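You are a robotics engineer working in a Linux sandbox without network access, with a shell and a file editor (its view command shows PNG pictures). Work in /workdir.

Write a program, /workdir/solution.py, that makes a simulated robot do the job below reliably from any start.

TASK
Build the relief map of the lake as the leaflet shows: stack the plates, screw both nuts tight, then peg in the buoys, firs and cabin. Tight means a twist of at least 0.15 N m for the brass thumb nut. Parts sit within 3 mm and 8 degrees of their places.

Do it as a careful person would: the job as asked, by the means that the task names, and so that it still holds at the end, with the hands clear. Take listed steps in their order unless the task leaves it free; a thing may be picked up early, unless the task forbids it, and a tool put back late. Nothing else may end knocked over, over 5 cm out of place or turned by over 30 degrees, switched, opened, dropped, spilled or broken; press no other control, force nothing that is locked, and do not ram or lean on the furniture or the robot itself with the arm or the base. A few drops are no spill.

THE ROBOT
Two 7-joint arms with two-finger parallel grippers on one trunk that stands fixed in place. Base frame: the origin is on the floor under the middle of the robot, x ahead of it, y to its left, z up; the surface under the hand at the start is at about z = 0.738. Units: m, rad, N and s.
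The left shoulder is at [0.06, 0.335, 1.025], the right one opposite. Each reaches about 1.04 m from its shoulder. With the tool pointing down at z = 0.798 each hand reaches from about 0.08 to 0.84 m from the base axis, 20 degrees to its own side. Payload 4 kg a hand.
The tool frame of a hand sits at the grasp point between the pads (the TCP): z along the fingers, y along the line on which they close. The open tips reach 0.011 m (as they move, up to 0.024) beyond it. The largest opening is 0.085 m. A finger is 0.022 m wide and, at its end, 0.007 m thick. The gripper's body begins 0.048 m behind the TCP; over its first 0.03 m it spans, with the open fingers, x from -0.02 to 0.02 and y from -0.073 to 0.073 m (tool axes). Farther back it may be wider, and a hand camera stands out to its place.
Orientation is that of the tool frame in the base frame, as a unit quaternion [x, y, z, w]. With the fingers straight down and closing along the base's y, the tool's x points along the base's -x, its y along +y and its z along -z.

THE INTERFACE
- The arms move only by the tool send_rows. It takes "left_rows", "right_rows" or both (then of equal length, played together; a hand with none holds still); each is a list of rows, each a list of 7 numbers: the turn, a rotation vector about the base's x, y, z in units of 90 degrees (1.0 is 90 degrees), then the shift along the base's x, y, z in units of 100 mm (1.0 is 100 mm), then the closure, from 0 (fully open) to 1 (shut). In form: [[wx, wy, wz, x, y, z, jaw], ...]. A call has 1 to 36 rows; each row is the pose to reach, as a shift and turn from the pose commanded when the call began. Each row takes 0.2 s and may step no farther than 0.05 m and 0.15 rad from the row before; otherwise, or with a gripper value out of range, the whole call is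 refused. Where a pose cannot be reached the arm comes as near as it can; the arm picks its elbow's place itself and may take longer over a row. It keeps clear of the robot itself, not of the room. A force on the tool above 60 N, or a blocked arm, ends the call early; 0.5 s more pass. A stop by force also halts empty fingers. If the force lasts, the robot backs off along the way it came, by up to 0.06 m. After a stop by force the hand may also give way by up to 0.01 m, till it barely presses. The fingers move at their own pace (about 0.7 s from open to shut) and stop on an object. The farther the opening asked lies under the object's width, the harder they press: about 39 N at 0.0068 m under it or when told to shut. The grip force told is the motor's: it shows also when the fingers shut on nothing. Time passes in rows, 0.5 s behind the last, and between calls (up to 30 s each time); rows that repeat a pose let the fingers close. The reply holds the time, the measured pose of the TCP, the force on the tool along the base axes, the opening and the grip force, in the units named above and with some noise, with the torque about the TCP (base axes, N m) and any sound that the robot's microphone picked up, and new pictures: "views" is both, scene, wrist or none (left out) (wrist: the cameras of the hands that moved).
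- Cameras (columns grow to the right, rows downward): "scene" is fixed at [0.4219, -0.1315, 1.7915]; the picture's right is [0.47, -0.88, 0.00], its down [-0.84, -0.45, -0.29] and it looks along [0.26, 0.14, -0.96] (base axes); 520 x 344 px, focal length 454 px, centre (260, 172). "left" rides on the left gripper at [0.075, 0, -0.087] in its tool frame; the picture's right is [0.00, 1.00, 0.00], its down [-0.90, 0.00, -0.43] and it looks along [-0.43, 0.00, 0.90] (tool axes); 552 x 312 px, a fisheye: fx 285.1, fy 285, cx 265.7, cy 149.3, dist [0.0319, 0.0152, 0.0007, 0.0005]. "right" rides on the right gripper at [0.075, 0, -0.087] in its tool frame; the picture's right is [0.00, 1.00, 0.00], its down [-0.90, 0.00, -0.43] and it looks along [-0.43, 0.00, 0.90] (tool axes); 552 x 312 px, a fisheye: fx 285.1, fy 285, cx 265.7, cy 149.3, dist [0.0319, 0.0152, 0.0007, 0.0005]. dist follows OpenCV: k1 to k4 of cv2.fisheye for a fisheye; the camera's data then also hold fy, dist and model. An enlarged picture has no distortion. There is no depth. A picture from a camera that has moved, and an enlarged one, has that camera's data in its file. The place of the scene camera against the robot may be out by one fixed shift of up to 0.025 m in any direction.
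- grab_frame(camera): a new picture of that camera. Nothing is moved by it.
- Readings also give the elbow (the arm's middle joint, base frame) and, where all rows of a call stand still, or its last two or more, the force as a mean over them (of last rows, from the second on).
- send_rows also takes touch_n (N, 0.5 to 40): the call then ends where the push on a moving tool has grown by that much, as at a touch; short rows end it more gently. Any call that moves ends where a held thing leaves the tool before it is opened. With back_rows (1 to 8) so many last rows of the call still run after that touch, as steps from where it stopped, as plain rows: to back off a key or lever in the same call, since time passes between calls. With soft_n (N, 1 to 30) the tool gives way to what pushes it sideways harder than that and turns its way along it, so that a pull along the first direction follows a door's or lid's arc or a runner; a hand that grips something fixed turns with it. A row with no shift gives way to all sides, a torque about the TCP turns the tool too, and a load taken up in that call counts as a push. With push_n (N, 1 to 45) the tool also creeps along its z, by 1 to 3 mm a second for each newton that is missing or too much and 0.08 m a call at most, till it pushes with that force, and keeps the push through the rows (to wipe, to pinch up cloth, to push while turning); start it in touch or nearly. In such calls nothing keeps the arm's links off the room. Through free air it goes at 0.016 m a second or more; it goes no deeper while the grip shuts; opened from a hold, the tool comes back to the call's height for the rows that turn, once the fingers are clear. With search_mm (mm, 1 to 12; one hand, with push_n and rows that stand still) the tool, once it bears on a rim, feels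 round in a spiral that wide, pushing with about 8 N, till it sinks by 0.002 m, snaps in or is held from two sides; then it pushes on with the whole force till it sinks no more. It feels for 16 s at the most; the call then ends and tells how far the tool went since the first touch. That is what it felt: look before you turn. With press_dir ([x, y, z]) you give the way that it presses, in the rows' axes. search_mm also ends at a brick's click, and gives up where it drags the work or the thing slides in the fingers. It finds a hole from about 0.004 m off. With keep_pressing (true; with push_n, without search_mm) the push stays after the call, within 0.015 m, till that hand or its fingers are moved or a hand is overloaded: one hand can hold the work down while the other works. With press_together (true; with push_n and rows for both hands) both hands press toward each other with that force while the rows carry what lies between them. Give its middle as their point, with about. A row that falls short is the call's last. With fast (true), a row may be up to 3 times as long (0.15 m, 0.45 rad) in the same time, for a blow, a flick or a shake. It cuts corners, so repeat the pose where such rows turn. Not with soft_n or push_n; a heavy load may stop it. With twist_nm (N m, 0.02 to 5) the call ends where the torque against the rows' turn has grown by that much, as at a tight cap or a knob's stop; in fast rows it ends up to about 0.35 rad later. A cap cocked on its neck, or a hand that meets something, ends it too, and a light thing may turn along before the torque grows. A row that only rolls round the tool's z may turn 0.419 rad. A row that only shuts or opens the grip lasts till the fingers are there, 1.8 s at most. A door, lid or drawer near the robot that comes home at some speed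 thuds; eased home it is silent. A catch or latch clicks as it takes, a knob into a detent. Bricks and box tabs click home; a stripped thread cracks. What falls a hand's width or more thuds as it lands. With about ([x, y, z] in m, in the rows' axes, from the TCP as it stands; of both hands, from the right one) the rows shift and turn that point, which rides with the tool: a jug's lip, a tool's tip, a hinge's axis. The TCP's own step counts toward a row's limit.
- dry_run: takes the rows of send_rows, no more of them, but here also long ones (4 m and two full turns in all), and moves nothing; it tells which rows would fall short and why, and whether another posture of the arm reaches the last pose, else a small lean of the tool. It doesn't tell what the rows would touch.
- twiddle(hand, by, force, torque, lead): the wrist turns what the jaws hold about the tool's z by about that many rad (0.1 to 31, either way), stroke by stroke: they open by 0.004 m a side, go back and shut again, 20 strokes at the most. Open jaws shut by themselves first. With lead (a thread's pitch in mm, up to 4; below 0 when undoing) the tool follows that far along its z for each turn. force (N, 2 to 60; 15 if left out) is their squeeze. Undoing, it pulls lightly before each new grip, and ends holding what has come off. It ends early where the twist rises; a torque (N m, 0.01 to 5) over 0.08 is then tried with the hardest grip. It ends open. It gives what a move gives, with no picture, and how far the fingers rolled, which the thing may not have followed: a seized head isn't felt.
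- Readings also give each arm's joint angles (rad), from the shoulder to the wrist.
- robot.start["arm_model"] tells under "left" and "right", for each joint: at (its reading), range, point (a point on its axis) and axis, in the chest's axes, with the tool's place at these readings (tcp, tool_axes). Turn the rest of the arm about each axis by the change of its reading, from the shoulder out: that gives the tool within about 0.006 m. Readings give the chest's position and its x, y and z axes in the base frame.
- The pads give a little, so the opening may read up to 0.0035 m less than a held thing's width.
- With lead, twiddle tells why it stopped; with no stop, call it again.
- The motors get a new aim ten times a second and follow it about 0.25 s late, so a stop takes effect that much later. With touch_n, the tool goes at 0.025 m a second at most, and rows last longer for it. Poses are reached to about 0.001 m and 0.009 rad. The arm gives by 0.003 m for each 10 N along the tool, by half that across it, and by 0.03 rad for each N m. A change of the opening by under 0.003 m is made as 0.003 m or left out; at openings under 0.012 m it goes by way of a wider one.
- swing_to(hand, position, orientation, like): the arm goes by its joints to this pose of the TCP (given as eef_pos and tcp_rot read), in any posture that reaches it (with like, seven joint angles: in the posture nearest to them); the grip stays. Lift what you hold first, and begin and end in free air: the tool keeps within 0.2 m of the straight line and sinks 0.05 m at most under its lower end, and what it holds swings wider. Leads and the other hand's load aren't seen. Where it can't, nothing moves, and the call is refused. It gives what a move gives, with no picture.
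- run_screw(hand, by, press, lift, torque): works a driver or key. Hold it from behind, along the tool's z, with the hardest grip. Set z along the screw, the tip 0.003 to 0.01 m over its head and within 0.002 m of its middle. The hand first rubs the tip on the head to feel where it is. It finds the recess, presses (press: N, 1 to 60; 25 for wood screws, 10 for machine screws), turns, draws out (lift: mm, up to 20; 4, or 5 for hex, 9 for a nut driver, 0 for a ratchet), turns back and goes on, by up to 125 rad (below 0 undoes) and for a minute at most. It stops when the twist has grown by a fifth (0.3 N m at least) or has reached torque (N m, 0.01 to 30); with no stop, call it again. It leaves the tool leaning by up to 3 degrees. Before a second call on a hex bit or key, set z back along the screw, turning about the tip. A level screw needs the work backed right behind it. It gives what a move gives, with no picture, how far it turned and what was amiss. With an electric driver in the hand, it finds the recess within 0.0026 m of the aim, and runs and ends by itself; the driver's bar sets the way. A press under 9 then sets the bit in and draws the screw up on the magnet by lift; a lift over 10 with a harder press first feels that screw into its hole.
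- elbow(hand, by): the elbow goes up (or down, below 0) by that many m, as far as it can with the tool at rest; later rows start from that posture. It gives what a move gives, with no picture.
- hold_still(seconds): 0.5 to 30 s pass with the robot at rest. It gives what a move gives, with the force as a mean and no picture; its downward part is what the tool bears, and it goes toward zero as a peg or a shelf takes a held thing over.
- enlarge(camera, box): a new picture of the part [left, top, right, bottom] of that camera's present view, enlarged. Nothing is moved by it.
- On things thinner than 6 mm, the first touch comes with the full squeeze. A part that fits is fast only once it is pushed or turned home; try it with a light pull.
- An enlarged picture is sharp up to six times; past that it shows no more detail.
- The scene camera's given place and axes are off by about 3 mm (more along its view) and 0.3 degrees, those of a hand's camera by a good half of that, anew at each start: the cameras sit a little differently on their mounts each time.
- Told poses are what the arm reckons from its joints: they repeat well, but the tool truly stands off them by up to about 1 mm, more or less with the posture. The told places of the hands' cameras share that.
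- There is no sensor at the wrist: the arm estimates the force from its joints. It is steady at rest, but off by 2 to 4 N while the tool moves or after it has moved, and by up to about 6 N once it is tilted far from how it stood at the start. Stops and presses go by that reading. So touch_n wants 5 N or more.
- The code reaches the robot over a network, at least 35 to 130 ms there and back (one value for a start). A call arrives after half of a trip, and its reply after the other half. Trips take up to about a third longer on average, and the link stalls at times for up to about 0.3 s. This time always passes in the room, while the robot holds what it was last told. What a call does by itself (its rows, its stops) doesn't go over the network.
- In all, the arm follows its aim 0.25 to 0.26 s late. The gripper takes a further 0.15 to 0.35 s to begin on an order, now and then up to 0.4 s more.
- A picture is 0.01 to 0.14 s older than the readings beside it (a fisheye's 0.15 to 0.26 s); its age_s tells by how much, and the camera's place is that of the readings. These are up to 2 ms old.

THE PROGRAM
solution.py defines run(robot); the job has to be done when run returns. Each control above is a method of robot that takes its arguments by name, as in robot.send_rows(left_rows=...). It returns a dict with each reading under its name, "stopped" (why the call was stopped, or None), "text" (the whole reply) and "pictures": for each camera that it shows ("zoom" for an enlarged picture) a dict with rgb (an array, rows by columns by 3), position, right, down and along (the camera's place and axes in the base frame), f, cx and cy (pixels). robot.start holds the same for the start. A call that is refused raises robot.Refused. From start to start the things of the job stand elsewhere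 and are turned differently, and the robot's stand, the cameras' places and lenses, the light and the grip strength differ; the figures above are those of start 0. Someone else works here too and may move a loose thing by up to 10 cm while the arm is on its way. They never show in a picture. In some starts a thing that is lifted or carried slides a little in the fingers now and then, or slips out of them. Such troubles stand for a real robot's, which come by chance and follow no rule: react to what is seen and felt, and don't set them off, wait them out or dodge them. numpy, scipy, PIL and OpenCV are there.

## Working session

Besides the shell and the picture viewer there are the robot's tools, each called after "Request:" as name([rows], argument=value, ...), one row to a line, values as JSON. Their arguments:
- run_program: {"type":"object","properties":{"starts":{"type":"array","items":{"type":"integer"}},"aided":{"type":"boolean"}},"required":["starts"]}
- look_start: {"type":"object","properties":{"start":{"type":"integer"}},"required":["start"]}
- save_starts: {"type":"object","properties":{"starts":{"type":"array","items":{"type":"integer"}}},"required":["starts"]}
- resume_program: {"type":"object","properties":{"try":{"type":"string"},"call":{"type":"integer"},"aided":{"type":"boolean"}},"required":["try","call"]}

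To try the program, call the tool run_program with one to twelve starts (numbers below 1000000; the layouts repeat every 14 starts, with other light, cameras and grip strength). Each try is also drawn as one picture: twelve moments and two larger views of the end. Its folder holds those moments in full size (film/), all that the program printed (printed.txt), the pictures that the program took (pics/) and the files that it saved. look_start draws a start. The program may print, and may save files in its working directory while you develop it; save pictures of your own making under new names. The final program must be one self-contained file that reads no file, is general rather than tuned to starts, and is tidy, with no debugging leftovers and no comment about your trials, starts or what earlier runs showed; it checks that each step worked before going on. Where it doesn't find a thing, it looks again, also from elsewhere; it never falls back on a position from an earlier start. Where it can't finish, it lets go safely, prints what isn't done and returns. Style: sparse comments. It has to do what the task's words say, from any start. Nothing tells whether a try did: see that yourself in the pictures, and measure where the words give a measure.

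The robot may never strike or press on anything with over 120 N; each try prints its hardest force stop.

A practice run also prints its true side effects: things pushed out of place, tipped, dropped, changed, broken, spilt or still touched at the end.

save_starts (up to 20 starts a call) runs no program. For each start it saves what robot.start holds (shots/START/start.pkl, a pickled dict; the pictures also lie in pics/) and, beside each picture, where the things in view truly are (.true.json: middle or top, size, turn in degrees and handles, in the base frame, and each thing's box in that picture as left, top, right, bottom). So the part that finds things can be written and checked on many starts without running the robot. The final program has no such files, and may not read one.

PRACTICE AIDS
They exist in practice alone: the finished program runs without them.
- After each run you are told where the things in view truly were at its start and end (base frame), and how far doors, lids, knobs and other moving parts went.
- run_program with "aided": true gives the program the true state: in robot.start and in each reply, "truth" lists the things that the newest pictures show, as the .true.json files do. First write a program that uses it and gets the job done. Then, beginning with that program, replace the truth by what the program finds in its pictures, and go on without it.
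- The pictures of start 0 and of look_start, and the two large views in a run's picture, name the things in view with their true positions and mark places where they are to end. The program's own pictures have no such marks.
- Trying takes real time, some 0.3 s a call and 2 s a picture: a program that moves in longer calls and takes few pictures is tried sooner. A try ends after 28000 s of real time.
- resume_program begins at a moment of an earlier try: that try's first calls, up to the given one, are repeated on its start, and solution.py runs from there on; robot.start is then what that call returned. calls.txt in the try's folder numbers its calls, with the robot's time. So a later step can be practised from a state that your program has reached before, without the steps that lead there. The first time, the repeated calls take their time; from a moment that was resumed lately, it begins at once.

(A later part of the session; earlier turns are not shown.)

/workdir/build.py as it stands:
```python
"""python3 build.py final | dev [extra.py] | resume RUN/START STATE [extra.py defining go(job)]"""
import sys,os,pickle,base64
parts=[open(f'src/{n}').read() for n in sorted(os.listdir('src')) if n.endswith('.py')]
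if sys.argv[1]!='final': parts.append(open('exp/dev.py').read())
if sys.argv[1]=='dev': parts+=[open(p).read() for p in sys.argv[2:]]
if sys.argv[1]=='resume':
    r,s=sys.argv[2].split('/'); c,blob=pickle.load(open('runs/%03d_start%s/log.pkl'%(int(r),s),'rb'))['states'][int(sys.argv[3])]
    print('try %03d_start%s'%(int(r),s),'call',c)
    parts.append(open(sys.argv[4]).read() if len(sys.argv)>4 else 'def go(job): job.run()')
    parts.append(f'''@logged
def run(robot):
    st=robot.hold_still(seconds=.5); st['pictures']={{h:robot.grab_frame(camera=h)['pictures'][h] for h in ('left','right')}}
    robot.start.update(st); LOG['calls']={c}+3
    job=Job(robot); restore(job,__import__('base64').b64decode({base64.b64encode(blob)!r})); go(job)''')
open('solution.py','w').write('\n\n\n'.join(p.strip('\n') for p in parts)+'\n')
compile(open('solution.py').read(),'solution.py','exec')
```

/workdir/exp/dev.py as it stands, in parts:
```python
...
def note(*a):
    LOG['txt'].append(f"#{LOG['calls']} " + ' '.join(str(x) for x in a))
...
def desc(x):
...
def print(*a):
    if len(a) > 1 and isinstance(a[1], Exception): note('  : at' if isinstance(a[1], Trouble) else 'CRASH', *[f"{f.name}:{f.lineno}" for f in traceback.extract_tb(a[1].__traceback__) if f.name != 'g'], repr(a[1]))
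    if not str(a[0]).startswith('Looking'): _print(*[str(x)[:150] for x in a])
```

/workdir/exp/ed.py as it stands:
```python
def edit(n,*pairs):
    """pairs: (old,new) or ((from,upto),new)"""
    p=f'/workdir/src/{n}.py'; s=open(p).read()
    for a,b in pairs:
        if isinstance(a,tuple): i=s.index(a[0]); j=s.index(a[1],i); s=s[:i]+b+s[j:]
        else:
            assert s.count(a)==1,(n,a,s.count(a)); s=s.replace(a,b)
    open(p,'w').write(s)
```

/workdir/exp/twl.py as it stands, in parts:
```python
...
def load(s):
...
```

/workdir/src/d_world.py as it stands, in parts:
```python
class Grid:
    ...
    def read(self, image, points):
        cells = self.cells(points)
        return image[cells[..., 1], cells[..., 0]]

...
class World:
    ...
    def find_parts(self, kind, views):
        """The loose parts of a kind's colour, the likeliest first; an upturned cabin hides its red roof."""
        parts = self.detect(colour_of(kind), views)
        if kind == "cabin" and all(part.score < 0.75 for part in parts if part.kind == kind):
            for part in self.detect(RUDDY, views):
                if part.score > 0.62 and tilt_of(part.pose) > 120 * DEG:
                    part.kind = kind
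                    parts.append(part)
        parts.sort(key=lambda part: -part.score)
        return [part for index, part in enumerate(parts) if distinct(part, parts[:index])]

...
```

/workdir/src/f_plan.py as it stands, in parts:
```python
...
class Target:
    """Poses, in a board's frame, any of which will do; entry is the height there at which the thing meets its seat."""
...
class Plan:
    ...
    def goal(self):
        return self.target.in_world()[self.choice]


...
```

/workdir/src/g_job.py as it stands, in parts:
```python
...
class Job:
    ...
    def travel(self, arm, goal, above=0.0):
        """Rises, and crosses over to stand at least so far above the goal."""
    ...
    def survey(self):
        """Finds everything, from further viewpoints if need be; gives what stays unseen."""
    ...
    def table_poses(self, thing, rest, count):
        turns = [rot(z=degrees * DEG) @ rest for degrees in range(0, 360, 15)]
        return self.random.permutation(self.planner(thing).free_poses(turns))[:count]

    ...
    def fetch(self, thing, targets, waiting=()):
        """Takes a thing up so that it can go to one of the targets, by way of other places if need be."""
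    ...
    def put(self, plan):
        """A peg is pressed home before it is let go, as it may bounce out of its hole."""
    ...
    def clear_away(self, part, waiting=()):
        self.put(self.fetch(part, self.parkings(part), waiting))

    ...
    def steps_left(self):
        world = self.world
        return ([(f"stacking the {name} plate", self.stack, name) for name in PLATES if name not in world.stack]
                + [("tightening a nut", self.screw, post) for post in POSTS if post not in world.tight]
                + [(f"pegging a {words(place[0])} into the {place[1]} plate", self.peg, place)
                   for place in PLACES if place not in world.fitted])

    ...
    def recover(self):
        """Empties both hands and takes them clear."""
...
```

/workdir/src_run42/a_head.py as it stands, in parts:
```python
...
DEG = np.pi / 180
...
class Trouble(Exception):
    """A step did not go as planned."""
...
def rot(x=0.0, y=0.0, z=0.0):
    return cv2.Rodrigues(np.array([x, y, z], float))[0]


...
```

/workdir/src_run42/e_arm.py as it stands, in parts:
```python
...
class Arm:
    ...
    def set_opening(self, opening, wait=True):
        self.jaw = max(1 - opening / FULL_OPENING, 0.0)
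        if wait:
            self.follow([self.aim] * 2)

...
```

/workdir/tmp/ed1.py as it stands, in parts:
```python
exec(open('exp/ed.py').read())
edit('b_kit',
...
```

```bash
cd /workdir && cat src/f_plan.py
```

```text
SLACK = 8 * MM
RELEASE = 5 * MM


@dataclass
class Grip:
    """A thing's pose in the tool frame, and its width between the fingers."""
    hold: np.ndarray
    width: float
    cost: float = 0.0
    thing: Thing = None

    @property
    def bulk(self):
        return [apply(self.hold, solid) for solid in BULK[self.thing.kind]]


@dataclass(eq=False)
class Target:
    """Poses, in a board's frame, any of which will do; entry is the height there at which the thing meets its seat."""
    board: Thing
    poses: np.ndarray
    costs: np.ndarray = 0.0
    entry: float = None
    turning: bool = False

    def in_world(self):
        return self.board.pose @ self.poses if self.board else self.poses

    def holds(self, part, margin=2.8 * MM):
        seat = self.in_world()[0]
        askew = abs(wrap(2 * (yaw_of(part.pose) - yaw_of(seat)))) / 2 if part.kind == "cabin" else 0
        return apart(part.pose, seat)[0] < margin and max(tilt_of(part.pose), askew) < 7 * DEG


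@dataclass
class Plan:
    cost: float
    arm: Arm
    grip: Grip
    source: np.ndarray
    target: Target
    choice: int

    @property
    def goal(self):
        return self.target.in_world()[self.choice]


def twins(kind, T):
    """The poses in which a thing looks the same as at T."""
    step = 360 if kind in PLATES else 180 if kind == "cabin" else 15
    if step == 15 and tilt_of(T) > 3 * DEG:
        T = T @ pose(R=rot(z=np.arctan2(T[2, 1], T[2, 0])))
    return np.array([T @ pose(R=rot(z=degrees * DEG)) for degrees in range(0, 360, step)])


def part_grips(kind):
    low, high, widths = GRIP_BANDS[kind]
    for (spin, width), angle in itertools.product(widths.items(), range(-180, 180, 5)):
        R = tool_axes(0, angle * DEG).T @ rot(z=spin * DEG)
        tip = tip_depth(width * MM) / MM
        for x, inset in itertools.product((-8, -4, 0, 4, 8), range(-3, 7)):
            foot = np.array([x, 0, tip - inset]) - R[:, 2] * (low + high) / 2
            band = foot + np.outer(np.linspace(low, high, 60), R[:, 2])
            depths = (tip - band[:, 2]) * (abs(band[:, 0]) < 10.5)
            contact = (high - low) * np.mean(depths > 0)
            if contact > 3.8 and depths.max() > 1.9:
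                yield Grip(pose(foot * MM, R), width * MM, (6 / contact) ** 2 + (x / 16) ** 2 + (2 / depths.max()) ** 3)


def plate_grips(name):
    """One finger in the lake and the other on the outer edge."""
    for quarter in range(4):
        side = rot(z=quarter * 90 * DEG)
        shore = SHORES[name] @ side[:2, :2]
        half = HALF_SIZE[name][1 - quarter % 2]
        near = shore[np.roll(shore, -1, 0)[:, 0] > shore[:, 0]]
        near = near[np.argsort(near[:, 0])]
        for along in np.arange(near[0, 0] + 13, near[-1, 0] - 11, 2):
            rims = half + np.interp([along - 11, along + 11], *near.T)
            width, slope = rims.max(), np.ptp(rims) / 22
            if width > 72 or slope > 0.13:
                continue
            tip = tip_depth(width * MM) / MM
            pad = box(np.linspace(-11, 11, 23), [0], tip - np.arange(20))
            for heading, lean, lift in itertools.product((0, 180), range(-20, 25, 5), (1, 2)):
                R = tool_axes(heading * DEG, lean * DEG)
                points = pad @ R.T
                height = lift - points[:, 2].min()
                sunk = points[points[:, 2] + height < 8, 0]
                tool = pose(np.array([along - (sunk.min() + sunk.max()) / 2, width / 2 - half, height]) * MM, R)
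                cost = 12 * slope + (along / 45) ** 2 + 4 * (quarter % 2) + (lean / 12) ** 4 + 0.5 * (lift - 1)
                yield Grip(inverse(pose(R=side) @ tool), width * MM, cost)


@cache
def grips_of(kind):
    grips = list(plate_grips(kind) if kind in PLATES else part_grips(kind))
    return grips, np.array([inverse(grip.hold) for grip in grips])


def undersides(boxes, spacing):
    """Points on those faces of the hand's boxes that can look down."""
    points = []
    for sides in boxes:
        x, y, z = (np.linspace(*ends, int(np.ptp(ends) / spacing) + 2) for ends in sides)
        points += [box(x, y, z[-1:]), box(sides[0], y, z[:-1])]
    return np.vstack(points) * MM


@cache
def hand_points(millimetres):
    fingers = finger_boxes(millimetres * MM)
    return undersides(fingers[:4], 3.6), np.r_[undersides(fingers[4:] + BODY_BOXES[:4], 13), undersides(BODY_BOXES[4:], 30)]


def crowding(maps, tools, openings):
    """A cost for how near each tool pose comes to other things; infinite where it touches."""
    hands = [hand_points(round(opening / MM)) for opening in openings]
    fingers, body = apply_each(tools, np.vstack([hand[0] for hand in hands])), apply_each(tools, hands[-1][1])
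    hits = [(World.grid.read(image, points) > points[..., 2]).any(1)
            for image, points in zip(maps, (fingers, fingers, fingers, body))]
    return np.where(hits[0] | hits[3], np.inf, 0.8 * hits[1] + 0.3 * hits[2])


def cheapest(maps, tools, costs, openings):
    """The least of the costs once crowding is added, and its index."""
    best = (np.inf, None)
    order = np.argsort(costs)[:np.isfinite(costs).sum()]
    for begin in range(0, len(order), 12):
        batch = order[begin:begin + 12]
        if costs[batch[0]] >= best[0]:
            break
        totals = costs[batch] + crowding(maps, tools[batch], openings)
        if totals.min() < best[0]:
            best = (totals.min(), batch[np.argmin(totals)])
    return best


def best_of(choices):
    """The cheapest choice without its leading cost, or None if there is none to be had."""
    cost, *choice = min(choices, key=lambda choice: choice[0], default=[np.inf])
    return choice if np.isfinite(cost) else None


def effort(arm, tools_on_thing, poses):
    """The cost of reaching a thing, for each grip and each of its poses."""
    if len(poses) > 48:
        return np.hstack([effort(arm, tools_on_thing, half) for half in np.array_split(poses, 2)])
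    upward = np.einsum("pi,gij->gpj", poses[:, 2, :3], tools_on_thing[:, :3, :3])
    lean = np.arctan2(upward[..., 0], -upward[..., 2]) / DEG
    grip, place = np.nonzero((abs(upward[..., 1]) < 0.25) & (lean > -51) & (lean < 62))
    costs = np.full(lean.shape, np.inf)
    if len(grip):
        costs[grip, place] = arm.strain(poses[place] @ tools_on_thing[grip]) + ((lean[grip, place] - 5) / 64) ** 2
    return costs


class Access:
    """What it costs an arm to hold a thing at a target, grip by grip; crowding is added on demand."""

    def __init__(self, arm, kind, target, maps, gaps):
        self.poses, self.maps, self.gaps = target.in_world(), maps, np.array(gaps)
        self.grips, self.tools = grips_of(kind)
        self.costs = np.float32(effort(arm, self.tools, self.poses) + target.costs)
        if target.turning:
            self.costs = maximum_filter1d(self.costs, 7, axis=1, mode="wrap")
        self.bounds, self.choices = self.costs.min(1, initial=np.inf), {}

    def settle(self, index):
        if index not in self.choices:
            self.bounds[index], self.choices[index] = cheapest(
                self.maps, self.poses @ self.tools[index], self.costs[index], self.grips[index].width + self.gaps)
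        return self.bounds[index]


class Planner:
    """Chooses grips and ways for one thing among all the others."""

    def __init__(self, world, arms, thing=None, ignored=()):
        self.world, self.arms, self.thing = world, arms, thing
        self.heights = world.heights(without=[thing, *ignored])
        self.here = thing and Target(None, twins(thing.kind, thing.pose))
        self.accesses = {}

    @staticmethod
    def padded(heights):
        return [cv2.dilate(heights, kernel) + above * MM for kernel, above in
                ((np.ones((3, 3), np.uint8), 0.5), (disc(3), 0.9), (disc(5), 0.9), (disc(9), 5))]

    @cached_property
    def round_goal(self):
        return self.padded(self.heights)

    @cached_property
    def round_source(self):
        """Next to the thing, the height at which it was seen counts for more than that of its support."""
        heights = self.heights.copy()
        foot = np.vstack(self.thing.bulk)[:, 2].min()
        heights[(heights > foot - 2.5 * MM) & (heights < max(foot, self.world.table) + 2.5 * MM)] = foot
        if self.thing.kind in PLATES:
            for solid in self.thing.bulk:
                self.world.grid.cover(heights, solid)
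        return self.padded(heights)

    def access(self, arm, target):
        kind = self.thing.kind
        if (arm, target) not in self.accesses:
            if target is self.here:
                maps, gaps = self.round_source, [SLACK] if kind in PLATES else [0, SLACK]
            else:
                maps, gaps = self.round_goal, [0, RELEASE if target.board else SLACK]
            self.accesses[arm, target] = Access(arm, kind, target, maps, gaps)
        return self.accesses[arm, target]

    def transfer(self, targets, start=None, limit=np.inf):
        """The best way to bring the thing to one of the targets in one go, or None."""
        grips, tools = grips_of(self.thing.kind)
        best = None
        for target, arm in itertools.product(targets, self.arms):
            taking, placing = self.access(arm, start or self.here), self.access(arm, target)
            bounds = taking.bounds + placing.bounds + [grip.cost for grip in grips]
            for index in np.argsort(bounds):
                if bounds[index] >= limit:
                    break
                first, second = (placing, taking) if start else (taking, placing)
                cost = grips[index].cost + first.settle(index)
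                if cost + second.bounds[index] < limit and cost + second.settle(index) < limit:
                    limit = cost + second.bounds[index]
                    best = Plan(limit, arm, grips[index], taking.poses[taking.choices[index]] @ tools[index],
                                target, placing.choices[index])
        return best

    def blockers(self, plan, parts):
        """The parts that the hand would come too near."""
        tools = np.array([plan.source, plan.goal @ inverse(plan.grip.hold)])
        hand = apply_each(tools, np.vstack(hand_points(round((plan.grip.width + SLACK) / MM)))).reshape(-1, 3)
        return [part for part in parts if cdist(np.vstack(part.bulk), hand).min() < 8 * MM]

    def obscured(self, eye):
        """The share of the part that taller things hide from a camera."""
        points = (apply(self.thing.pose, SHAPES[self.thing.kind].points) + self.thing.centre) / 2 + 3 * MM * UP
        rays = points + np.linspace(0.06, 0.5, 30)[:, None, None] * (eye - points)
        return (self.world.grid.read(self.heights, rays) > rays[..., 2]).any(0).mean()

    def vantage(self, arm, tool):
        """The tool pose, or another from above which the part shows better."""
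        def blindness(T):
            eye = apply(T, arm.mount[:3, 3]) + 0.06 * UP
            return max(self.obscured(eye + side * T[:3, 1]) for side in (-0.03, 0.03))

        if blindness(tool) < 0.2:
            return tool
        tools = np.array([tool] + [pose(self.thing.centre, tool_axes(heading * DEG, lean * DEG)) @ pose(-tip_depth(0) * UP)
                                   for heading in range(-120, 121, 30) for lean in range(-30, 61, 15)])
        costs = [4 * blindness(T) + 0.3 * apart(T, tool)[1] for T in tools]
        return tools[np.argmin(arm.strain(tools) + costs)]

    def placing(self, arm, target):
        """Which of the target's poses suits the thing as it is held, or None."""
        tool, goals, width = inverse(arm.load.hold), target.in_world(), arm.load.width
        costs = effort(arm, tool[None], goals)[0] + target.costs
        return cheapest(self.round_goal, pose(1.5 * MM * UP) @ goals @ tool, costs, [width, width + RELEASE])[1]

    def free_poses(self, turns):
        """Poses in which the thing, turned in one of these ways, would lie on the bare table with room round it."""
        world, kind = self.world, self.thing.kind
        room = cv2.distanceTransform(world.tabletop & (self.heights < world.table + MM), cv2.DIST_L2, 3) * MM
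        points = box(np.linspace(-0.1, 0.1, 15), np.linspace(-0.07, 0.07, 11), [0]) if kind in PLATES else SHAPES[kind].points
        poses = np.array([shifted(T, (x, y, 0)) for T in [resting(kind, R, np.zeros(2), world.table) for R in turns]
                          for x in np.arange(0.33, 0.8, 0.03) for y in np.arange(-0.48, 0.5, 0.03)])
        return poses[world.grid.read(room, apply_each(poses, points)).min(1) > (0.015 if kind in PLATES else 0.03)]

    def refuge(self, arm):
        """A tool pose near by that sets the load down on the table, however it is held."""
        load = arm.load
        turns = [rot(z=degrees * DEG) @ (arm.aim @ load.hold)[:3, :3] for degrees in range(0, 360, 15)]
        tools = self.free_poses(turns) @ inverse(load.hold)
        for _ in range(8 if len(tools) else 0):
            costs = arm.strain(tools) + 3 * np.linalg.norm(tools[:, :2, 3] - (0.5, 0), axis=1)
            _, best = cheapest(self.round_goal, tools, costs, [load.width + RELEASE])
            if best is not None:
                return tools[best]
            tools[:, 2, 3] += 3 * MM
        raise Trouble("there is no room to set the load down")

    def stroke(self, arm, tool, axis, back=True):
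        """Poses of a clockwise turn about an upright axis, through the tool pose, as long as arm and room allow."""
        ends = []
        for way in (1 if back else 0, -1):
            angles = way * np.arange(0, 85, 5) * DEG
            poses = np.array([turned(tool, rot(z=angle), axis) for angle in angles[1:]])
            poses[:, 2, 3] += 2 * MM
            free = np.isfinite(arm.strain(poses) + crowding(self.round_goal, poses, [NUT + SLACK]))
            ends.append(angles[np.cumprod(free).sum()])
        return [turned(tool, rot(z=ends[0] - share * np.ptp(ends)), axis) for share in [0, *eased(np.ptp(ends) / 0.12)]]

    def rolling_grip(self, arm, heading, foot):
        """The most upright tool pose that has a nut on its axis, with the pads as deep as the plate allows."""
        leans = np.arange(-30, 31, 2) * DEG
        top, tips = GRIP_BANDS["nut"][1] * MM, (2 + 14 * abs(np.sin(leans))) * MM
        tools = np.array([pose(foot + (top + tip) / 2 * UP, tool_axes(heading, lean)) @ pose(((top - tip) / 2 - tip_depth(NUT)) * UP)
                          for lean, tip in zip(leans, tips)])
        _, best = cheapest(self.round_goal, tools, arm.strain(tools) + 12 * abs(leans), [NUT + SLACK])
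        if best is None:
            raise Trouble("there is no way to try the nut")
        return tools[best]

    def haul(self):
        """An arm, a pose of its shut fingers in a plate's lake, and a free way to draw the plate within reach."""
        plate, world = self.thing, self.world
        ways = at_height(np.vstack([circle(24) * length for length in np.arange(0.03, 0.17, 0.015)]), 0)
        points = apply(plate.pose, box(np.linspace(-0.1, 0.1, 41), np.linspace(-0.07, 0.07, 29), [0]))
        swept = np.array([world.grid.read(self.heights, points + np.linspace(0.2, 1.1, 8)[:, None, None] * way) for way in ways])
        pushing = (swept > world.table + 2 * MM).mean((1, 2)) * 100 + (swept > world.table + 0.011).any((1, 2)) * 5
        ends = np.array([shifted(plate.pose, 0.85 * way) for way in ways])
        tips = pose(-tip_depth(0) * UP)
        options = [(pose(apply(plate.pose, np.r_[LAKE, 2 + 11 * np.sin(lean)] * MM), tool_axes(heading, lean)) @ tips, lean)
                   for heading in np.arange(-90, 91, 15) * DEG for lean in np.arange(0, 45, 5) * DEG]
        tools, leans = map(np.array, zip(*options))
        choices = []
        for arm in self.arms:
            costs = effort(arm, grips_of(plate.kind)[1], ends) + [[grip.cost] for grip in grips_of(plate.kind)[0]]
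            costs = costs.min(0) + pushing + 8 * np.linalg.norm(ways, axis=1)
            cost, best = cheapest(self.round_source, tools, arm.strain(tools) + 2 * leans, [0])
            if cost + costs.min() < np.inf:
                choices.append((cost + costs.min(), arm, tools[best], ways[np.argmin(costs)]))
        if not choices:
            return None
        arm, tool, way = best_of(choices)
        toward = way / np.linalg.norm(way)
        play = np.max((SHORES[plate.kind] - LAKE) @ (toward @ plate.pose[:3, :2])) * MM - 8 * MM
        return arm, tool, way + play * toward

    def nudge(self):
        """An arm, a pose of its shut fingers beside a hemmed-in part, and a way to push the part into the open."""
        part, points, lengths = self.thing, np.vstack(self.thing.bulk), np.arange(0, 0.17, 0.005)
        room = cv2.distanceTransform(np.uint8(self.heights < part.centre[2] - 2 * MM), cv2.DIST_L2, 3) * MM
        choices = []
        for degrees, aside, quarter, lean in itertools.product(range(0, 360, 15), range(-8, 9, 4), range(4), (0, 20 * DEG)):
            bearing = yaw_of(self.world.top.pose) + degrees * DEG
            axes = rot(z=bearing)
            behind, _, below = ((points - part.centre) @ axes).min(0)
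            tips = part.centre + axes @ [behind - 17 * MM, aside * MM, below + (2.5 + 11 * np.sin(lean)) * MM]
            tool = pose(tips, tool_axes(bearing + quarter * 90 * DEG, lean)) @ pose(-tip_depth(0) * UP)
            if np.isinf(crowding(self.round_source, tool[None], [0])):
                continue
            ways = np.outer(lengths, axes[:, 0])
            path = np.array([shifted(tool, way) for way in ways])
            hemmed = 600 * np.maximum(0.035 - self.world.grid.read(room, part.centre + ways - 0.01 * axes[:, 0]), 0)
            near = crowding(self.round_source, path, [0])
            for arm in self.arms:
                costs = np.maximum.accumulate(arm.strain(path) + near) + hemmed + 10 * lengths + (aside / 8) ** 2 + lean
                end = 4 + np.argmin(costs[4:])
                choices.append((costs[end], arm, tool, ways[end]))
        return best_of(choices)

    def scoop(self):
        """An arm, a pose and an opening at which its fingers sink deepest astride a part, drawing it off the wall."""
        part, choices = self.thing, []
        low, high, widths = GRIP_BANDS[part.kind]
        middle, width = apply(part.pose, (low + high) / 2 * MM * UP), widths[0] * MM
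        axis = np.arctan2(part.pose[1, 2], part.pose[0, 2])
        for degrees, lean, aside, along in itertools.product(range(0, 360, 10), range(-40, 41, 20), range(-7, 8), (-4, 0, 4)):
            R = tool_axes(axis + degrees * DEG, lean * DEG)
            askew, opening = abs(R[:, 1] @ part.pose[:3, 2]), width + 2 * abs(aside) * MM + SLACK
            if askew > 0.55:
                continue
            corner = middle + (aside * R[:, 1] + along * np.cross(R[:, 1], UP)) * MM
            tool = pose(corner, R) @ pose((9 * MM * np.sign(lean), 0, -tip_depth(width)))
            narrow, wide = (apply(tool, hand_points(round(gap / MM))[0]) for gap in (width - MM, opening))
            sunk, astride = ((self.world.grid.read(self.heights, tips) - tips[:, 2]).max() for tips in (narrow, wide))
            over = narrow[:, 2].min() - middle[2]
            if over + astride < 0.4 * width and over + sunk < 3 * MM:
                cost = max(over + sunk, -4 * MM) / MM + (aside / 6) ** 2 + (along / 4) ** 2 + 8 * askew ** 2 + (lean / 50) ** 2
                cost += crowding(self.round_goal, shifted(tool, (astride + 9 * MM) * UP)[None], [opening])[0]
                choices += [(cost + arm.strain(tool[None])[0], arm, shifted(tool, sunk * UP), opening) for arm in self.arms]
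        return best_of(choices)

    def detour(self, targets, stations, limit):
        """The first leg of the best way by one of the stations, or None."""
        best, found = None, 0
        for station in stations:
            first = self.transfer([station], limit=limit - 0.3)
            second = first and self.transfer(targets, station, limit - first.cost)
            if second:
                first.cost += second.cost
                best, limit = first, first.cost
            for arm in self.arms:
                del self.accesses[arm, station]
            found += best is not None
            if found > 40:
                break
        return best

    def safe_height(self, arm, path):
        """The height of the tool at which hand and load clear everything along a path."""
        heights = cv2.dilate(np.maximum(self.heights, self.world.table + 0.047), np.ones((31, 31), np.uint8))
        points = [*hand_points(round(arm.opening / MM)), *hand_points(round((1 - arm.jaw) * FULL_OPENING / MM))]
        if arm.load:
            points += arm.load.bulk + [solid.mean(0) for solid in arm.load.bulk]
        path = np.array(path)
        points = apply_each(path, np.vstack(points))
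        return min((self.world.grid.read(heights, points) - points[..., 2] + path[:, 2:3, 3]).max() + 0.015, 1.15)
```

```bash
cd /workdir && python3 - <<'E'
exec(open('exp/ed.py').read())
edit('d_world',('part.score > 0.62 and','part.score > 0.57 and'))
E
cat > exp/r18.py <<'E'
CAP = 2300
RNG = np.random.default_rng(int(time.time() * 1e6) % 2**31)
def the(job, kind, near=None):
    c = [p for p in job.world.loose if p.kind == kind]
    if not c: raise Trouble('UNSEEN ' + kind)
    return c[0] if near is None else min(c, key=lambda p: np.linalg.norm(p.centre - near))
def mess(job, kind, how):
    p = the(job, kind)
    if how == 'up':
        for a in (86, 144):
            job.put(job.fetch(p, [Target(None, job.table_poses(p, rot(x=a * DEG), 30))]))
        return p.centre
    plan = job.fetch(p, [Target(None, job.table_poses(p, rot(y=RNG.uniform(50, 90) * DEG) @ rot(z=RNG.choice([0, 90]) * DEG), 20))])
    arm = plan.arm
    job.travel(arm, plan.goal @ inverse(arm.load.hold), RNG.uniform(.05, .09))
    arm.set_opening(arm.load.width + .02); arm.load = None
    return plan.goal[:3, 3]
@logged
def run(robot):
    job = Job(robot); job.survey()
    for kind, how in [('cabin', 'up'), ('cabin', 'drop'), ('nut', 'drop'), ('cabin', 'up'), ('fir', 'drop'), ('cabin', 'drop'), ('red', 'drop')]:
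        try: near = mess(job, kind, how)
        except Exception as e: note('TROUBLE MESS FAILED', kind, how, repr(e)); near = None
        note('TROUBLE ==MESSED', kind, how)
        for k in range(6):
            job.setbacks[len(job.steps_left())] = k
            try:
                job.recover(); lost = job.survey()
                if kind in lost: raise Trouble('UNSEEN')
                p = the(job, kind, near); near = p.centre
                note('TROUBLE seen', desc(p), f'{p.score:.2f}')
                if p.upright: break
                job.clear_away(p); near = p.centre
            except Exception as e: print('Looking', e)
        else: break
    job.recover()
E
python3 build.py dev exp/r18.py
```

```text
(no output)
```

Request:
run_program(starts=[112,113,114,115,116,117,118,119])

```text
start 112: the program ran to its end; ended at 1646 s after 999 calls; force stops 0; side effects: none; picture: runs/044_start112/film.png
truly, at the start (base frame, m): purple contour plate middle [0.766, 0.263, 0.748], turned -93.0 degrees; blue contour plate middle [0.593, -0.233, 0.748], turned -89.0 degrees; teal contour plate middle [0.529, 0.28, 0.748], turned -78.0 degrees; green contour plate middle [0.766, -0.238, 0.748], turned -91.0 degrees; red buoy peg middle [0.827, 0.2, 0.769], turned 18.0 degrees; red buoy peg middle [0.534, -0.228, 0.769], turned 159.0 degrees; yellow buoy peg middle [0.741, -0.25, 0.761], turned -12.0 degrees; yellow buoy peg middle [0.587, -0.306, 0.769], turned 55.0 degrees; white buoy peg middle [0.646, 0.104, 0.761], turned 138.0 degrees; white buoy peg middle [0.608, 0.026, 0.75], turned -106.0 degrees; little fir middle [0.57, 0.324, 0.771], turned -88.0 degrees; little fir middle [0.499, -0.107, 0.763], turned -160.0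 degrees; little fir middle [0.674, -0.106, 0.763], turned -1.0 degrees; little cabin middle [0.459, -0.152, 0.757], turned 30.0 degrees; brass thumb nut middle [0.712, -0.397, 0.751], turned -166.0 degrees; brass thumb nut middle [0.642, -0.39, 0.751], turned 160.0 degrees
truly, at the end (base frame, m): purple contour plate middle [0.766, 0.263, 0.748], turned -93.0 degrees; blue contour plate middle [0.593, -0.233, 0.748], turned -89.0 degrees; teal contour plate middle [0.529, 0.28, 0.748], turned -78.0 degrees; green contour plate middle [0.766, -0.238, 0.748], turned -91.0 degrees; red buoy peg middle [0.827, 0.2, 0.769], turned 18.0 degrees; red buoy peg middle [0.541, -0.247, 0.758], turned -166.0 degrees; yellow buoy peg middle [0.741, -0.25, 0.761], turned -12.0 degrees; yellow buoy peg middle [0.587, -0.306, 0.769], turned 55.0 degrees; white buoy peg middle [0.646, 0.104, 0.761], turned 138.0 degrees; white buoy peg middle [0.608, 0.026, 0.75], turned -106.0 degrees; little fir middle [0.42, -0.18, 0.751], turned -169.0 degrees; little fir middle [0.499, -0.107, 0.763], turned -160.0 degrees; little fir middle [0.674, -0.106, 0.763], turned -1.0 degrees; little cabin middle [0.48, 0.12, 0.757], turned 15.0 degrees; brass thumb nut middle [0.449, 0.0, 0.751], turned 63.0 degrees; brass thumb nut middle [0.642, -0.39, 0.751], turned 160.0 degrees

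start 113: the program ran to its end; ended at 1550 s after 936 calls; force stops 0; side effects: none; picture: runs/044_start113/film.png
truly, at the start (base frame, m): purple contour plate middle [0.773, 0.362, 0.748], turned -94.0 degrees; blue contour plate middle [0.455, -0.16, 0.748], turned 17.0 degrees; teal contour plate middle [0.536, 0.373, 0.748], turned -102.0 degrees; green contour plate middle [0.766, -0.132, 0.748], turned -79.0 degrees; red buoy peg middle [0.827, 0.122, 0.761], turned -87.0 degrees; red buoy peg middle [0.537, 0.364, 0.75], turned -177.0 degrees; yellow buoy peg middle [0.631, 0.316, 0.75], turned -95.0 degrees; yellow buoy peg middle [0.831, -0.205, 0.769], turned -88.0 degrees; white buoy peg middle [0.573, 0.243, 0.75], turned 161.0 degrees; white buoy peg middle [0.581, 0.303, 0.769], turned -172.0 degrees; little fir middle [0.623, 0.109, 0.763], turned -56.0 degrees; little fir middle [0.621, -0.097, 0.763], turned -121.0 degrees; little fir middle [0.633, -0.034, 0.763], turned 80.0 degrees; little cabin middle [0.516, -0.143, 0.765], turned -106.0 degrees; brass thumb nut middle [0.674, -0.325, 0.751], turned -103.0 degrees; brass thumb nut middle [0.617, -0.295, 0.751], turned -115.0 degrees
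truly, at the end (base frame, m): purple contour plate middle [0.773, 0.362, 0.748], turned -94.0 degrees; blue contour plate middle [0.455, -0.16, 0.748], turned 17.0 degrees; teal contour plate middle [0.536, 0.373, 0.748], turned -102.0 degrees; green contour plate middle [0.766, -0.132, 0.748], turned -79.0 degrees; red buoy peg middle [0.421, -0.03, 0.761], turned -122.0 degrees; red buoy peg middle [0.537, 0.364, 0.75], turned -177.0 degrees; yellow buoy peg middle [0.631, 0.316, 0.75], turned -95.0 degrees; yellow buoy peg middle [0.831, -0.205, 0.769], turned -88.0 degrees; white buoy peg middle [0.573, 0.243, 0.75], turned 161.0 degrees; white buoy peg middle [0.581, 0.303, 0.769], turned -172.0 degrees; little fir middle [0.623, 0.109, 0.763], turned -56.0 degrees; little fir middle [0.51, -0.029, 0.763], turned -106.0 degrees; little fir middle [0.633, -0.034, 0.763], turned 80.0 degrees; little cabin middle [0.63, -0.18, 0.757], turned 45.0 degrees; brass thumb nut middle [0.674, -0.325, 0.751], turned -103.0 degrees; brass thumb nut middle [0.661, -0.24, 0.751], turned -83.0 degrees

start 114: the program ran to its end; ended at 1484 s after 898 calls; force stops 0; side effects: none; picture: runs/044_start114/film.png
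truly, at the start (base frame, m): purple contour plate middle [0.765, 0.38, 0.753], turned -93.0 degrees; blue contour plate middle [0.558, -0.143, 0.753], turned -62.0 degrees; teal contour plate middle [0.456, 0.39, 0.753], turned -111.0 degrees; green contour plate middle [0.762, -0.124, 0.753], turned -92.0 degrees; red buoy peg middle [0.708, 0.458, 0.774], turned 108.0 degrees; red buoy peg middle [0.616, -0.222, 0.774], turned 72.0 degrees; yellow buoy peg middle [0.77, -0.047, 0.774], turned 61.0 degrees; yellow buoy peg middle [0.624, 0.058, 0.766], turned 148.0 degrees; white buoy peg middle [0.667, 0.261, 0.766], turned -52.0 degrees; white buoy peg middle [0.934, 0.406, 0.766], turned -50.0 degrees; little fir middle [0.672, -0.147, 0.757], turned -55.0 degrees; little fir middle [0.515, 0.033, 0.775], turned -50.0 degrees; little fir middle [0.614, 0.387, 0.768], turned -126.0 degrees; little cabin middle [0.709, 0.343, 0.77], turned -6.0 degrees; brass thumb nut middle [0.668, -0.303, 0.756], turned -89.0 degrees; brass thumb nut middle [0.453, -0.309, 0.756], turned 44.0 degrees
truly, at the end (base frame, m): purple contour plate middle [0.765, 0.38, 0.753], turned -93.0 degrees; blue contour plate middle [0.558, -0.143, 0.753], turned -62.0 degrees; teal contour plate middle [0.456, 0.39, 0.753], turned -111.0 degrees; green contour plate middle [0.762, -0.124, 0.753], turned -92.0 degrees; red buoy peg middle [0.601, 0.48, 0.766], turned 126.0 degrees; red buoy peg middle [0.616, -0.222, 0.774], turned 72.0 degrees; yellow buoy peg middle [0.77, -0.047, 0.774], turned 61.0 degrees; yellow buoy peg middle [0.624, 0.058, 0.766], turned 148.0 degrees; white buoy peg middle [0.667, 0.261, 0.766], turned -52.0 degrees; white buoy peg middle [0.934, 0.406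, 0.766], turned -50.0 degrees; little fir middle [0.672, -0.147, 0.757], turned -55.0 degrees; little fir middle [0.515, 0.033, 0.775], turned -50.0 degrees; little fir middle [0.42, -0.152, 0.756], turned -161.0 degrees; little cabin middle [0.69, -0.48, 0.762], turned 75.0 degrees; brass thumb nut middle [0.668, -0.287, 0.756], turned -88.0 degrees; brass thumb nut middle [0.453, -0.309, 0.756], turned 44.0 degrees

start 115: the program ran to its end; ended at 1494 s after 888 calls; force stops 0; side effects: none; picture: runs/044_start115/film.png
truly, at the start (base frame, m): purple contour plate middle [0.803, 0.321, 0.752], turned -110.0 degrees; blue contour plate middle [0.529, -0.215, 0.752], turned -90.0 degrees; teal contour plate middle [0.612, 0.286, 0.752], turned -93.0 degrees; green contour plate middle [0.739, -0.197, 0.752], turned -96.0 degrees; red buoy peg middle [0.46, -0.202, 0.773], turned -173.0 degrees; red buoy peg middle [0.628, -0.133, 0.765], turned -177.0 degrees; yellow buoy peg middle [0.607, 0.267, 0.765], turned 115.0 degrees; yellow buoy peg middle [0.747, 0.316, 0.773], turned 170.0 degrees; white buoy peg middle [0.707, -0.1, 0.773], turned 83.0 degrees; white buoy peg middle [0.712, 0.273, 0.773], turned 126.0 degrees; little fir middle [0.44, 0.207, 0.767], turned 7.0 degrees; little fir middle [0.488, 0.091, 0.767], turned 61.0 degrees; little fir middle [0.475, 0.138, 0.767], turned -10.0 degrees; little cabin middle [0.445, -0.045, 0.761], turned 41.0 degrees; brass thumb nut middle [0.69, -0.385, 0.755], turned 129.0 degrees; brass thumb nut middle [0.57, -0.35, 0.755], turned 92.0 degrees
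truly, at the end (base frame, m): purple contour plate middle [0.803, 0.321, 0.752], turned -110.0 degrees; blue contour plate middle [0.53, -0.216, 0.752], turned -90.0 degrees; teal contour plate middle [0.612, 0.286, 0.752], turned -93.0 degrees; green contour plate middle [0.739, -0.197, 0.752], turned -96.0 degrees; red buoy peg middle [0.48, 0.0, 0.765], turned -157.0 degrees; red buoy peg middle [0.628, -0.133, 0.765], turned -177.0 degrees; yellow buoy peg middle [0.607, 0.267, 0.765], turned 115.0 degrees; yellow buoy peg middle [0.747, 0.316, 0.773], turned 170.0 degrees; white buoy peg middle [0.707, -0.1, 0.773], turned 83.0 degrees; white buoy peg middle [0.712, 0.273, 0.773], turned 126.0 degrees; little fir middle [0.44, 0.207, 0.767], turned 7.0 degrees; little fir middle [0.691, -0.48, 0.767], turned -12.0 degrees; little fir middle [0.475, 0.138, 0.767], turned -10.0 degrees; little cabin middle [0.39, -0.211, 0.761], turned -150.0 degrees; brass thumb nut middle [0.69, -0.385, 0.755], turned 129.0 degrees; brass thumb nut middle [0.584, -0.346, 0.755], turned 80.0 degrees

start 116: the program ran to its end; ended at 1446 s after 952 calls; force stops 0; side effects: relief nut1 on the floor; picture: runs/044_start116/film.png
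truly, at the start (base frame, m): purple contour plate middle [0.734, 0.444, 0.742], turned -84.0 degrees; blue contour plate middle [0.473, -0.063, 0.742], turned -126.0 degrees; teal contour plate middle [0.505, 0.508, 0.742], turned -44.0 degrees; green contour plate middle [0.732, -0.077, 0.742], turned -81.0 degrees; red buoy peg middle [0.754, 0.373, 0.763], turned -109.0 degrees; red buoy peg middle [0.794, 0.394, 0.763], turned -23.0 degrees; yellow buoy peg middle [0.463, 0.453, 0.763], turned -94.0 degrees; yellow buoy peg middle [0.485, 0.139, 0.755], turned -176.0 degrees; white buoy peg middle [0.431, 0.079, 0.755], turned -151.0 degrees; white buoy peg middle [0.535, 0.418, 0.763], turned -172.0 degrees; little fir middle [0.458, -0.103, 0.765], turned -32.0 degrees; little fir middle [0.766, 0.074, 0.757], turned -93.0 degrees; little fir middle [0.655, -0.215, 0.757], turned -158.0 degrees; little cabin middle [0.425, 0.236, 0.751], turned 149.0 degrees; brass thumb nut middle [0.823, -0.227, 0.745], turned 133.0 degrees; brass thumb nut middle [0.754, -0.225, 0.745], turned 91.0 degrees
truly, at the end (base frame, m): purple contour plate middle [0.734, 0.444, 0.742], turned -84.0 degrees; blue contour plate middle [0.473, -0.063, 0.742], turned -126.0 degrees; teal contour plate middle [0.505, 0.508, 0.742], turned -44.0 degrees; green contour plate middle [0.732, -0.077, 0.742], turned -81.0 degrees; red buoy peg middle [0.754, 0.373, 0.763], turned -109.0 degrees; red buoy peg middle [0.794, 0.394, 0.763], turned -23.0 degrees; yellow buoy peg middle [0.463, 0.453, 0.763], turned -94.0 degrees; yellow buoy peg middle [0.485, 0.139, 0.755], turned -176.0 degrees; white buoy peg middle [0.431, 0.079, 0.755], turned -151.0 degrees; white buoy peg middle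 [0.535, 0.418, 0.763], turned -172.0 degrees; little fir middle [0.458, -0.103, 0.765], turned -32.0 degrees; little fir middle [0.766, 0.074, 0.757], turned -93.0 degrees; little fir middle [0.655, -0.215, 0.757], turned -158.0 degrees; little cabin middle [0.391, 0.21, 0.752], turned -30.0 degrees; brass thumb nut middle [0.823, -0.227, 0.745], turned 133.0 degrees; brass thumb nut middle [1.353, 0.3, 0.005], turned 21.0 degrees

start 117: the program ran to its end; ended at 1687 s after 992 calls; force stops 0; side effects: none; picture: runs/044_start117/film.png
truly, at the start (base frame, m): purple contour plate middle [0.75, 0.365, 0.735], turned -93.0 degrees; blue contour plate middle [0.527, -0.169, 0.735], turned -63.0 degrees; teal contour plate middle [0.527, 0.376, 0.735], turned 90.0 degrees; green contour plate middle [0.723, -0.135, 0.735], turned -92.0 degrees; red buoy peg middle [0.539, 0.226, 0.748], turned -149.0 degrees; red buoy peg middle [0.648, 0.356, 0.748], turned 106.0 degrees; yellow buoy peg middle [0.493, -0.139, 0.756], turned 57.0 degrees; yellow buoy peg middle [0.795, -0.062, 0.756], turned -50.0 degrees; white buoy peg middle [0.834, -0.067, 0.748], turned -160.0 degrees; white buoy peg middle [0.727, -0.035, 0.756], turned -7.0 degrees; little fir middle [0.64, 0.463, 0.75], turned 128.0 degrees; little fir middle [0.511, -0.218, 0.758], turned -15.0 degrees; little fir middle [0.711, 0.372, 0.758], turned 137.0 degrees; little cabin middle [0.72, 0.31, 0.753], turned -123.0 degrees; brass thumb nut middle [0.758, -0.3, 0.738], turned 140.0 degrees; brass thumb nut middle [0.558, -0.327, 0.738], turned -85.0 degrees
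truly, at the end (base frame, m): purple contour plate middle [0.75, 0.365, 0.735], turned -93.0 degrees; blue contour plate middle [0.527, -0.169, 0.735], turned -63.0 degrees; teal contour plate middle [0.527, 0.376, 0.735], turned 90.0 degrees; green contour plate middle [0.723, -0.135, 0.735], turned -92.0 degrees; red buoy peg middle [0.539, 0.226, 0.748], turned -149.0 degrees; red buoy peg middle [0.361, -0.211, 0.748], turned -69.0 degrees; yellow buoy peg middle [0.493, -0.139, 0.756], turned 57.0 degrees; yellow buoy peg middle [0.795, -0.062, 0.756], turned -50.0 degrees; white buoy peg middle [0.834, -0.067, 0.748], turned -160.0 degrees; white buoy peg middle [0.727, -0.035, 0.756], turned -7.0 degrees; little fir middle [0.64, 0.463, 0.75], turned 128.0 degrees; little fir middle [0.511, -0.218, 0.758], turned -15.0 degrees; little fir middle [0.71, 0.404, 0.746], turned -162.0 degrees; little cabin middle [0.72, -0.45, 0.745], turned 75.0 degrees; brass thumb nut middle [0.771, -0.299, 0.738], turned 141.0 degrees; brass thumb nut middle [0.558, -0.327, 0.738], turned -85.0 degrees

start 118: the program ran to its end; ended at 1761 s after 993 calls; force stops 0; side effects: none; picture: runs/044_start118/film.png
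truly, at the start (base frame, m): purple contour plate middle [0.773, 0.389, 0.739], turned -87.0 degrees; blue contour plate middle [0.565, -0.111, 0.739], turned -89.0 degrees; teal contour plate middle [0.556, 0.382, 0.739], turned -87.0 degrees; green contour plate middle [0.735, -0.117, 0.739], turned -87.0 degrees; red buoy peg middle [0.601, 0.473, 0.761], turned 18.0 degrees; red buoy peg middle [0.766, 0.257, 0.753], turned -115.0 degrees; yellow buoy peg middle [0.74, 0.006, 0.753], turned -58.0 degrees; yellow buoy peg middle [0.393, 0.254, 0.753], turned 37.0 degrees; white buoy peg middle [0.709, -0.292, 0.753], turned -178.0 degrees; white buoy peg middle [0.662, 0.418, 0.753], turned 147.0 degrees; little fir middle [0.82, 0.033, 0.755], turned -69.0 degrees; little fir middle [0.455, -0.201, 0.742], turned 116.0 degrees; little fir middle [0.623, -0.244, 0.755], turned 88.0 degrees; little cabin middle [0.751, 0.47, 0.757], turned 166.0 degrees; brass thumb nut middle [0.845, -0.176, 0.742], turned 101.0 degrees; brass thumb nut middle [0.712, -0.334, 0.742], turned 112.0 degrees
truly, at the end (base frame, m): purple contour plate middle [0.773, 0.389, 0.739], turned -87.0 degrees; blue contour plate middle [0.565, -0.111, 0.739], turned -89.0 degrees; teal contour plate middle [0.556, 0.382, 0.739], turned -87.0 degrees; green contour plate middle [0.735, -0.117, 0.739], turned -87.0 degrees; red buoy peg middle [0.39, -0.211, 0.753], turned -74.0 degrees; red buoy peg middle [0.766, 0.257, 0.753], turned -115.0 degrees; yellow buoy peg middle [0.74, 0.006, 0.753], turned -58.0 degrees; yellow buoy peg middle [0.393, 0.254, 0.753], turned 37.0 degrees; white buoy peg middle [0.709, -0.292, 0.753], turned -178.0 degrees; white buoy peg middle [0.662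, 0.418, 0.753], turned 147.0 degrees; little fir middle [0.82, 0.033, 0.755], turned -69.0 degrees; little fir middle [0.455, -0.201, 0.742], turned 116.0 degrees; little fir middle [0.45, 0.0, 0.755], turned 119.0 degrees; little cabin middle [0.361, 0.092, 0.749], turned -30.0 degrees; brass thumb nut middle [0.849, -0.185, 0.742], turned 103.0 degrees; brass thumb nut middle [0.712, -0.334, 0.742], turned 112.0 degrees

start 119: the program ran to its end; ended at 1022 s after 614 calls; force stops 0; side effects: none; picture: runs/044_start119/film.png
truly, at the start (base frame, m): purple contour plate middle [0.763, 0.337, 0.738], turned -87.0 degrees; blue contour plate middle [0.569, -0.178, 0.738], turned -88.0 degrees; teal contour plate middle [0.597, 0.315, 0.738], turned -86.0 degrees; green contour plate middle [0.76, -0.185, 0.738], turned -87.0 degrees; red buoy peg middle [0.607, -0.159, 0.759], turned 41.0 degrees; red buoy peg middle [0.597, 0.3, 0.751], turned -143.0 degrees; yellow buoy peg middle [0.504, 0.166, 0.751], turned -7.0 degrees; yellow buoy peg middle [0.655, -0.053, 0.751], turned 89.0 degrees; white buoy peg middle [0.662, 0.084, 0.751], turned 34.0 degrees; white buoy peg middle [0.547, -0.119, 0.759], turned -15.0 degrees; little fir middle [0.821, 0.278, 0.761], turned -11.0 degrees; little fir middle [0.452, -0.133, 0.753], turned -1.0 degrees; little fir middle [0.419, 0.041, 0.753], turned -46.0 degrees; little cabin middle [0.509, 0.124, 0.748], turned -163.0 degrees; brass thumb nut middle [0.882, -0.229, 0.741], turned 104.0 degrees; brass thumb nut middle [0.62, -0.316, 0.741], turned -17.0 degrees
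truly, at the end (base frame, m): purple contour plate middle [0.763, 0.337, 0.738], turned -87.0 degrees; blue contour plate middle [0.569, -0.178, 0.738], turned -88.0 degrees; teal contour plate middle [0.597, 0.315, 0.738], turned -86.0 degrees; green contour plate middle [0.76, -0.185, 0.738], turned -87.0 degrees; red buoy peg middle [0.607, -0.159, 0.759], turned 41.0 degrees; red buoy peg middle [0.597, 0.3, 0.751], turned -143.0 degrees; yellow buoy peg middle [0.504, 0.166, 0.751], turned -7.0 degrees; yellow buoy peg middle [0.655, -0.053, 0.751], turned 89.0 degrees; white buoy peg middle [0.662, 0.084, 0.751], turned 34.0 degrees; white buoy peg middle [0.547, -0.119, 0.759], turned -15.0 degrees; little fir middle [0.821, 0.278, 0.761], turned -11.0 degrees; little fir middle [0.452, -0.133, 0.753], turned -1.0 degrees; little fir middle [0.419, 0.041, 0.753], turned -46.0 degrees; little cabin middle [0.379, 0.398, 0.743], turned -136.0 degrees; brass thumb nut middle [0.882, -0.229, 0.741], turned 104.0 degrees; brass thumb nut middle [0.62, -0.316, 0.741], turned -17.0 degrees
```

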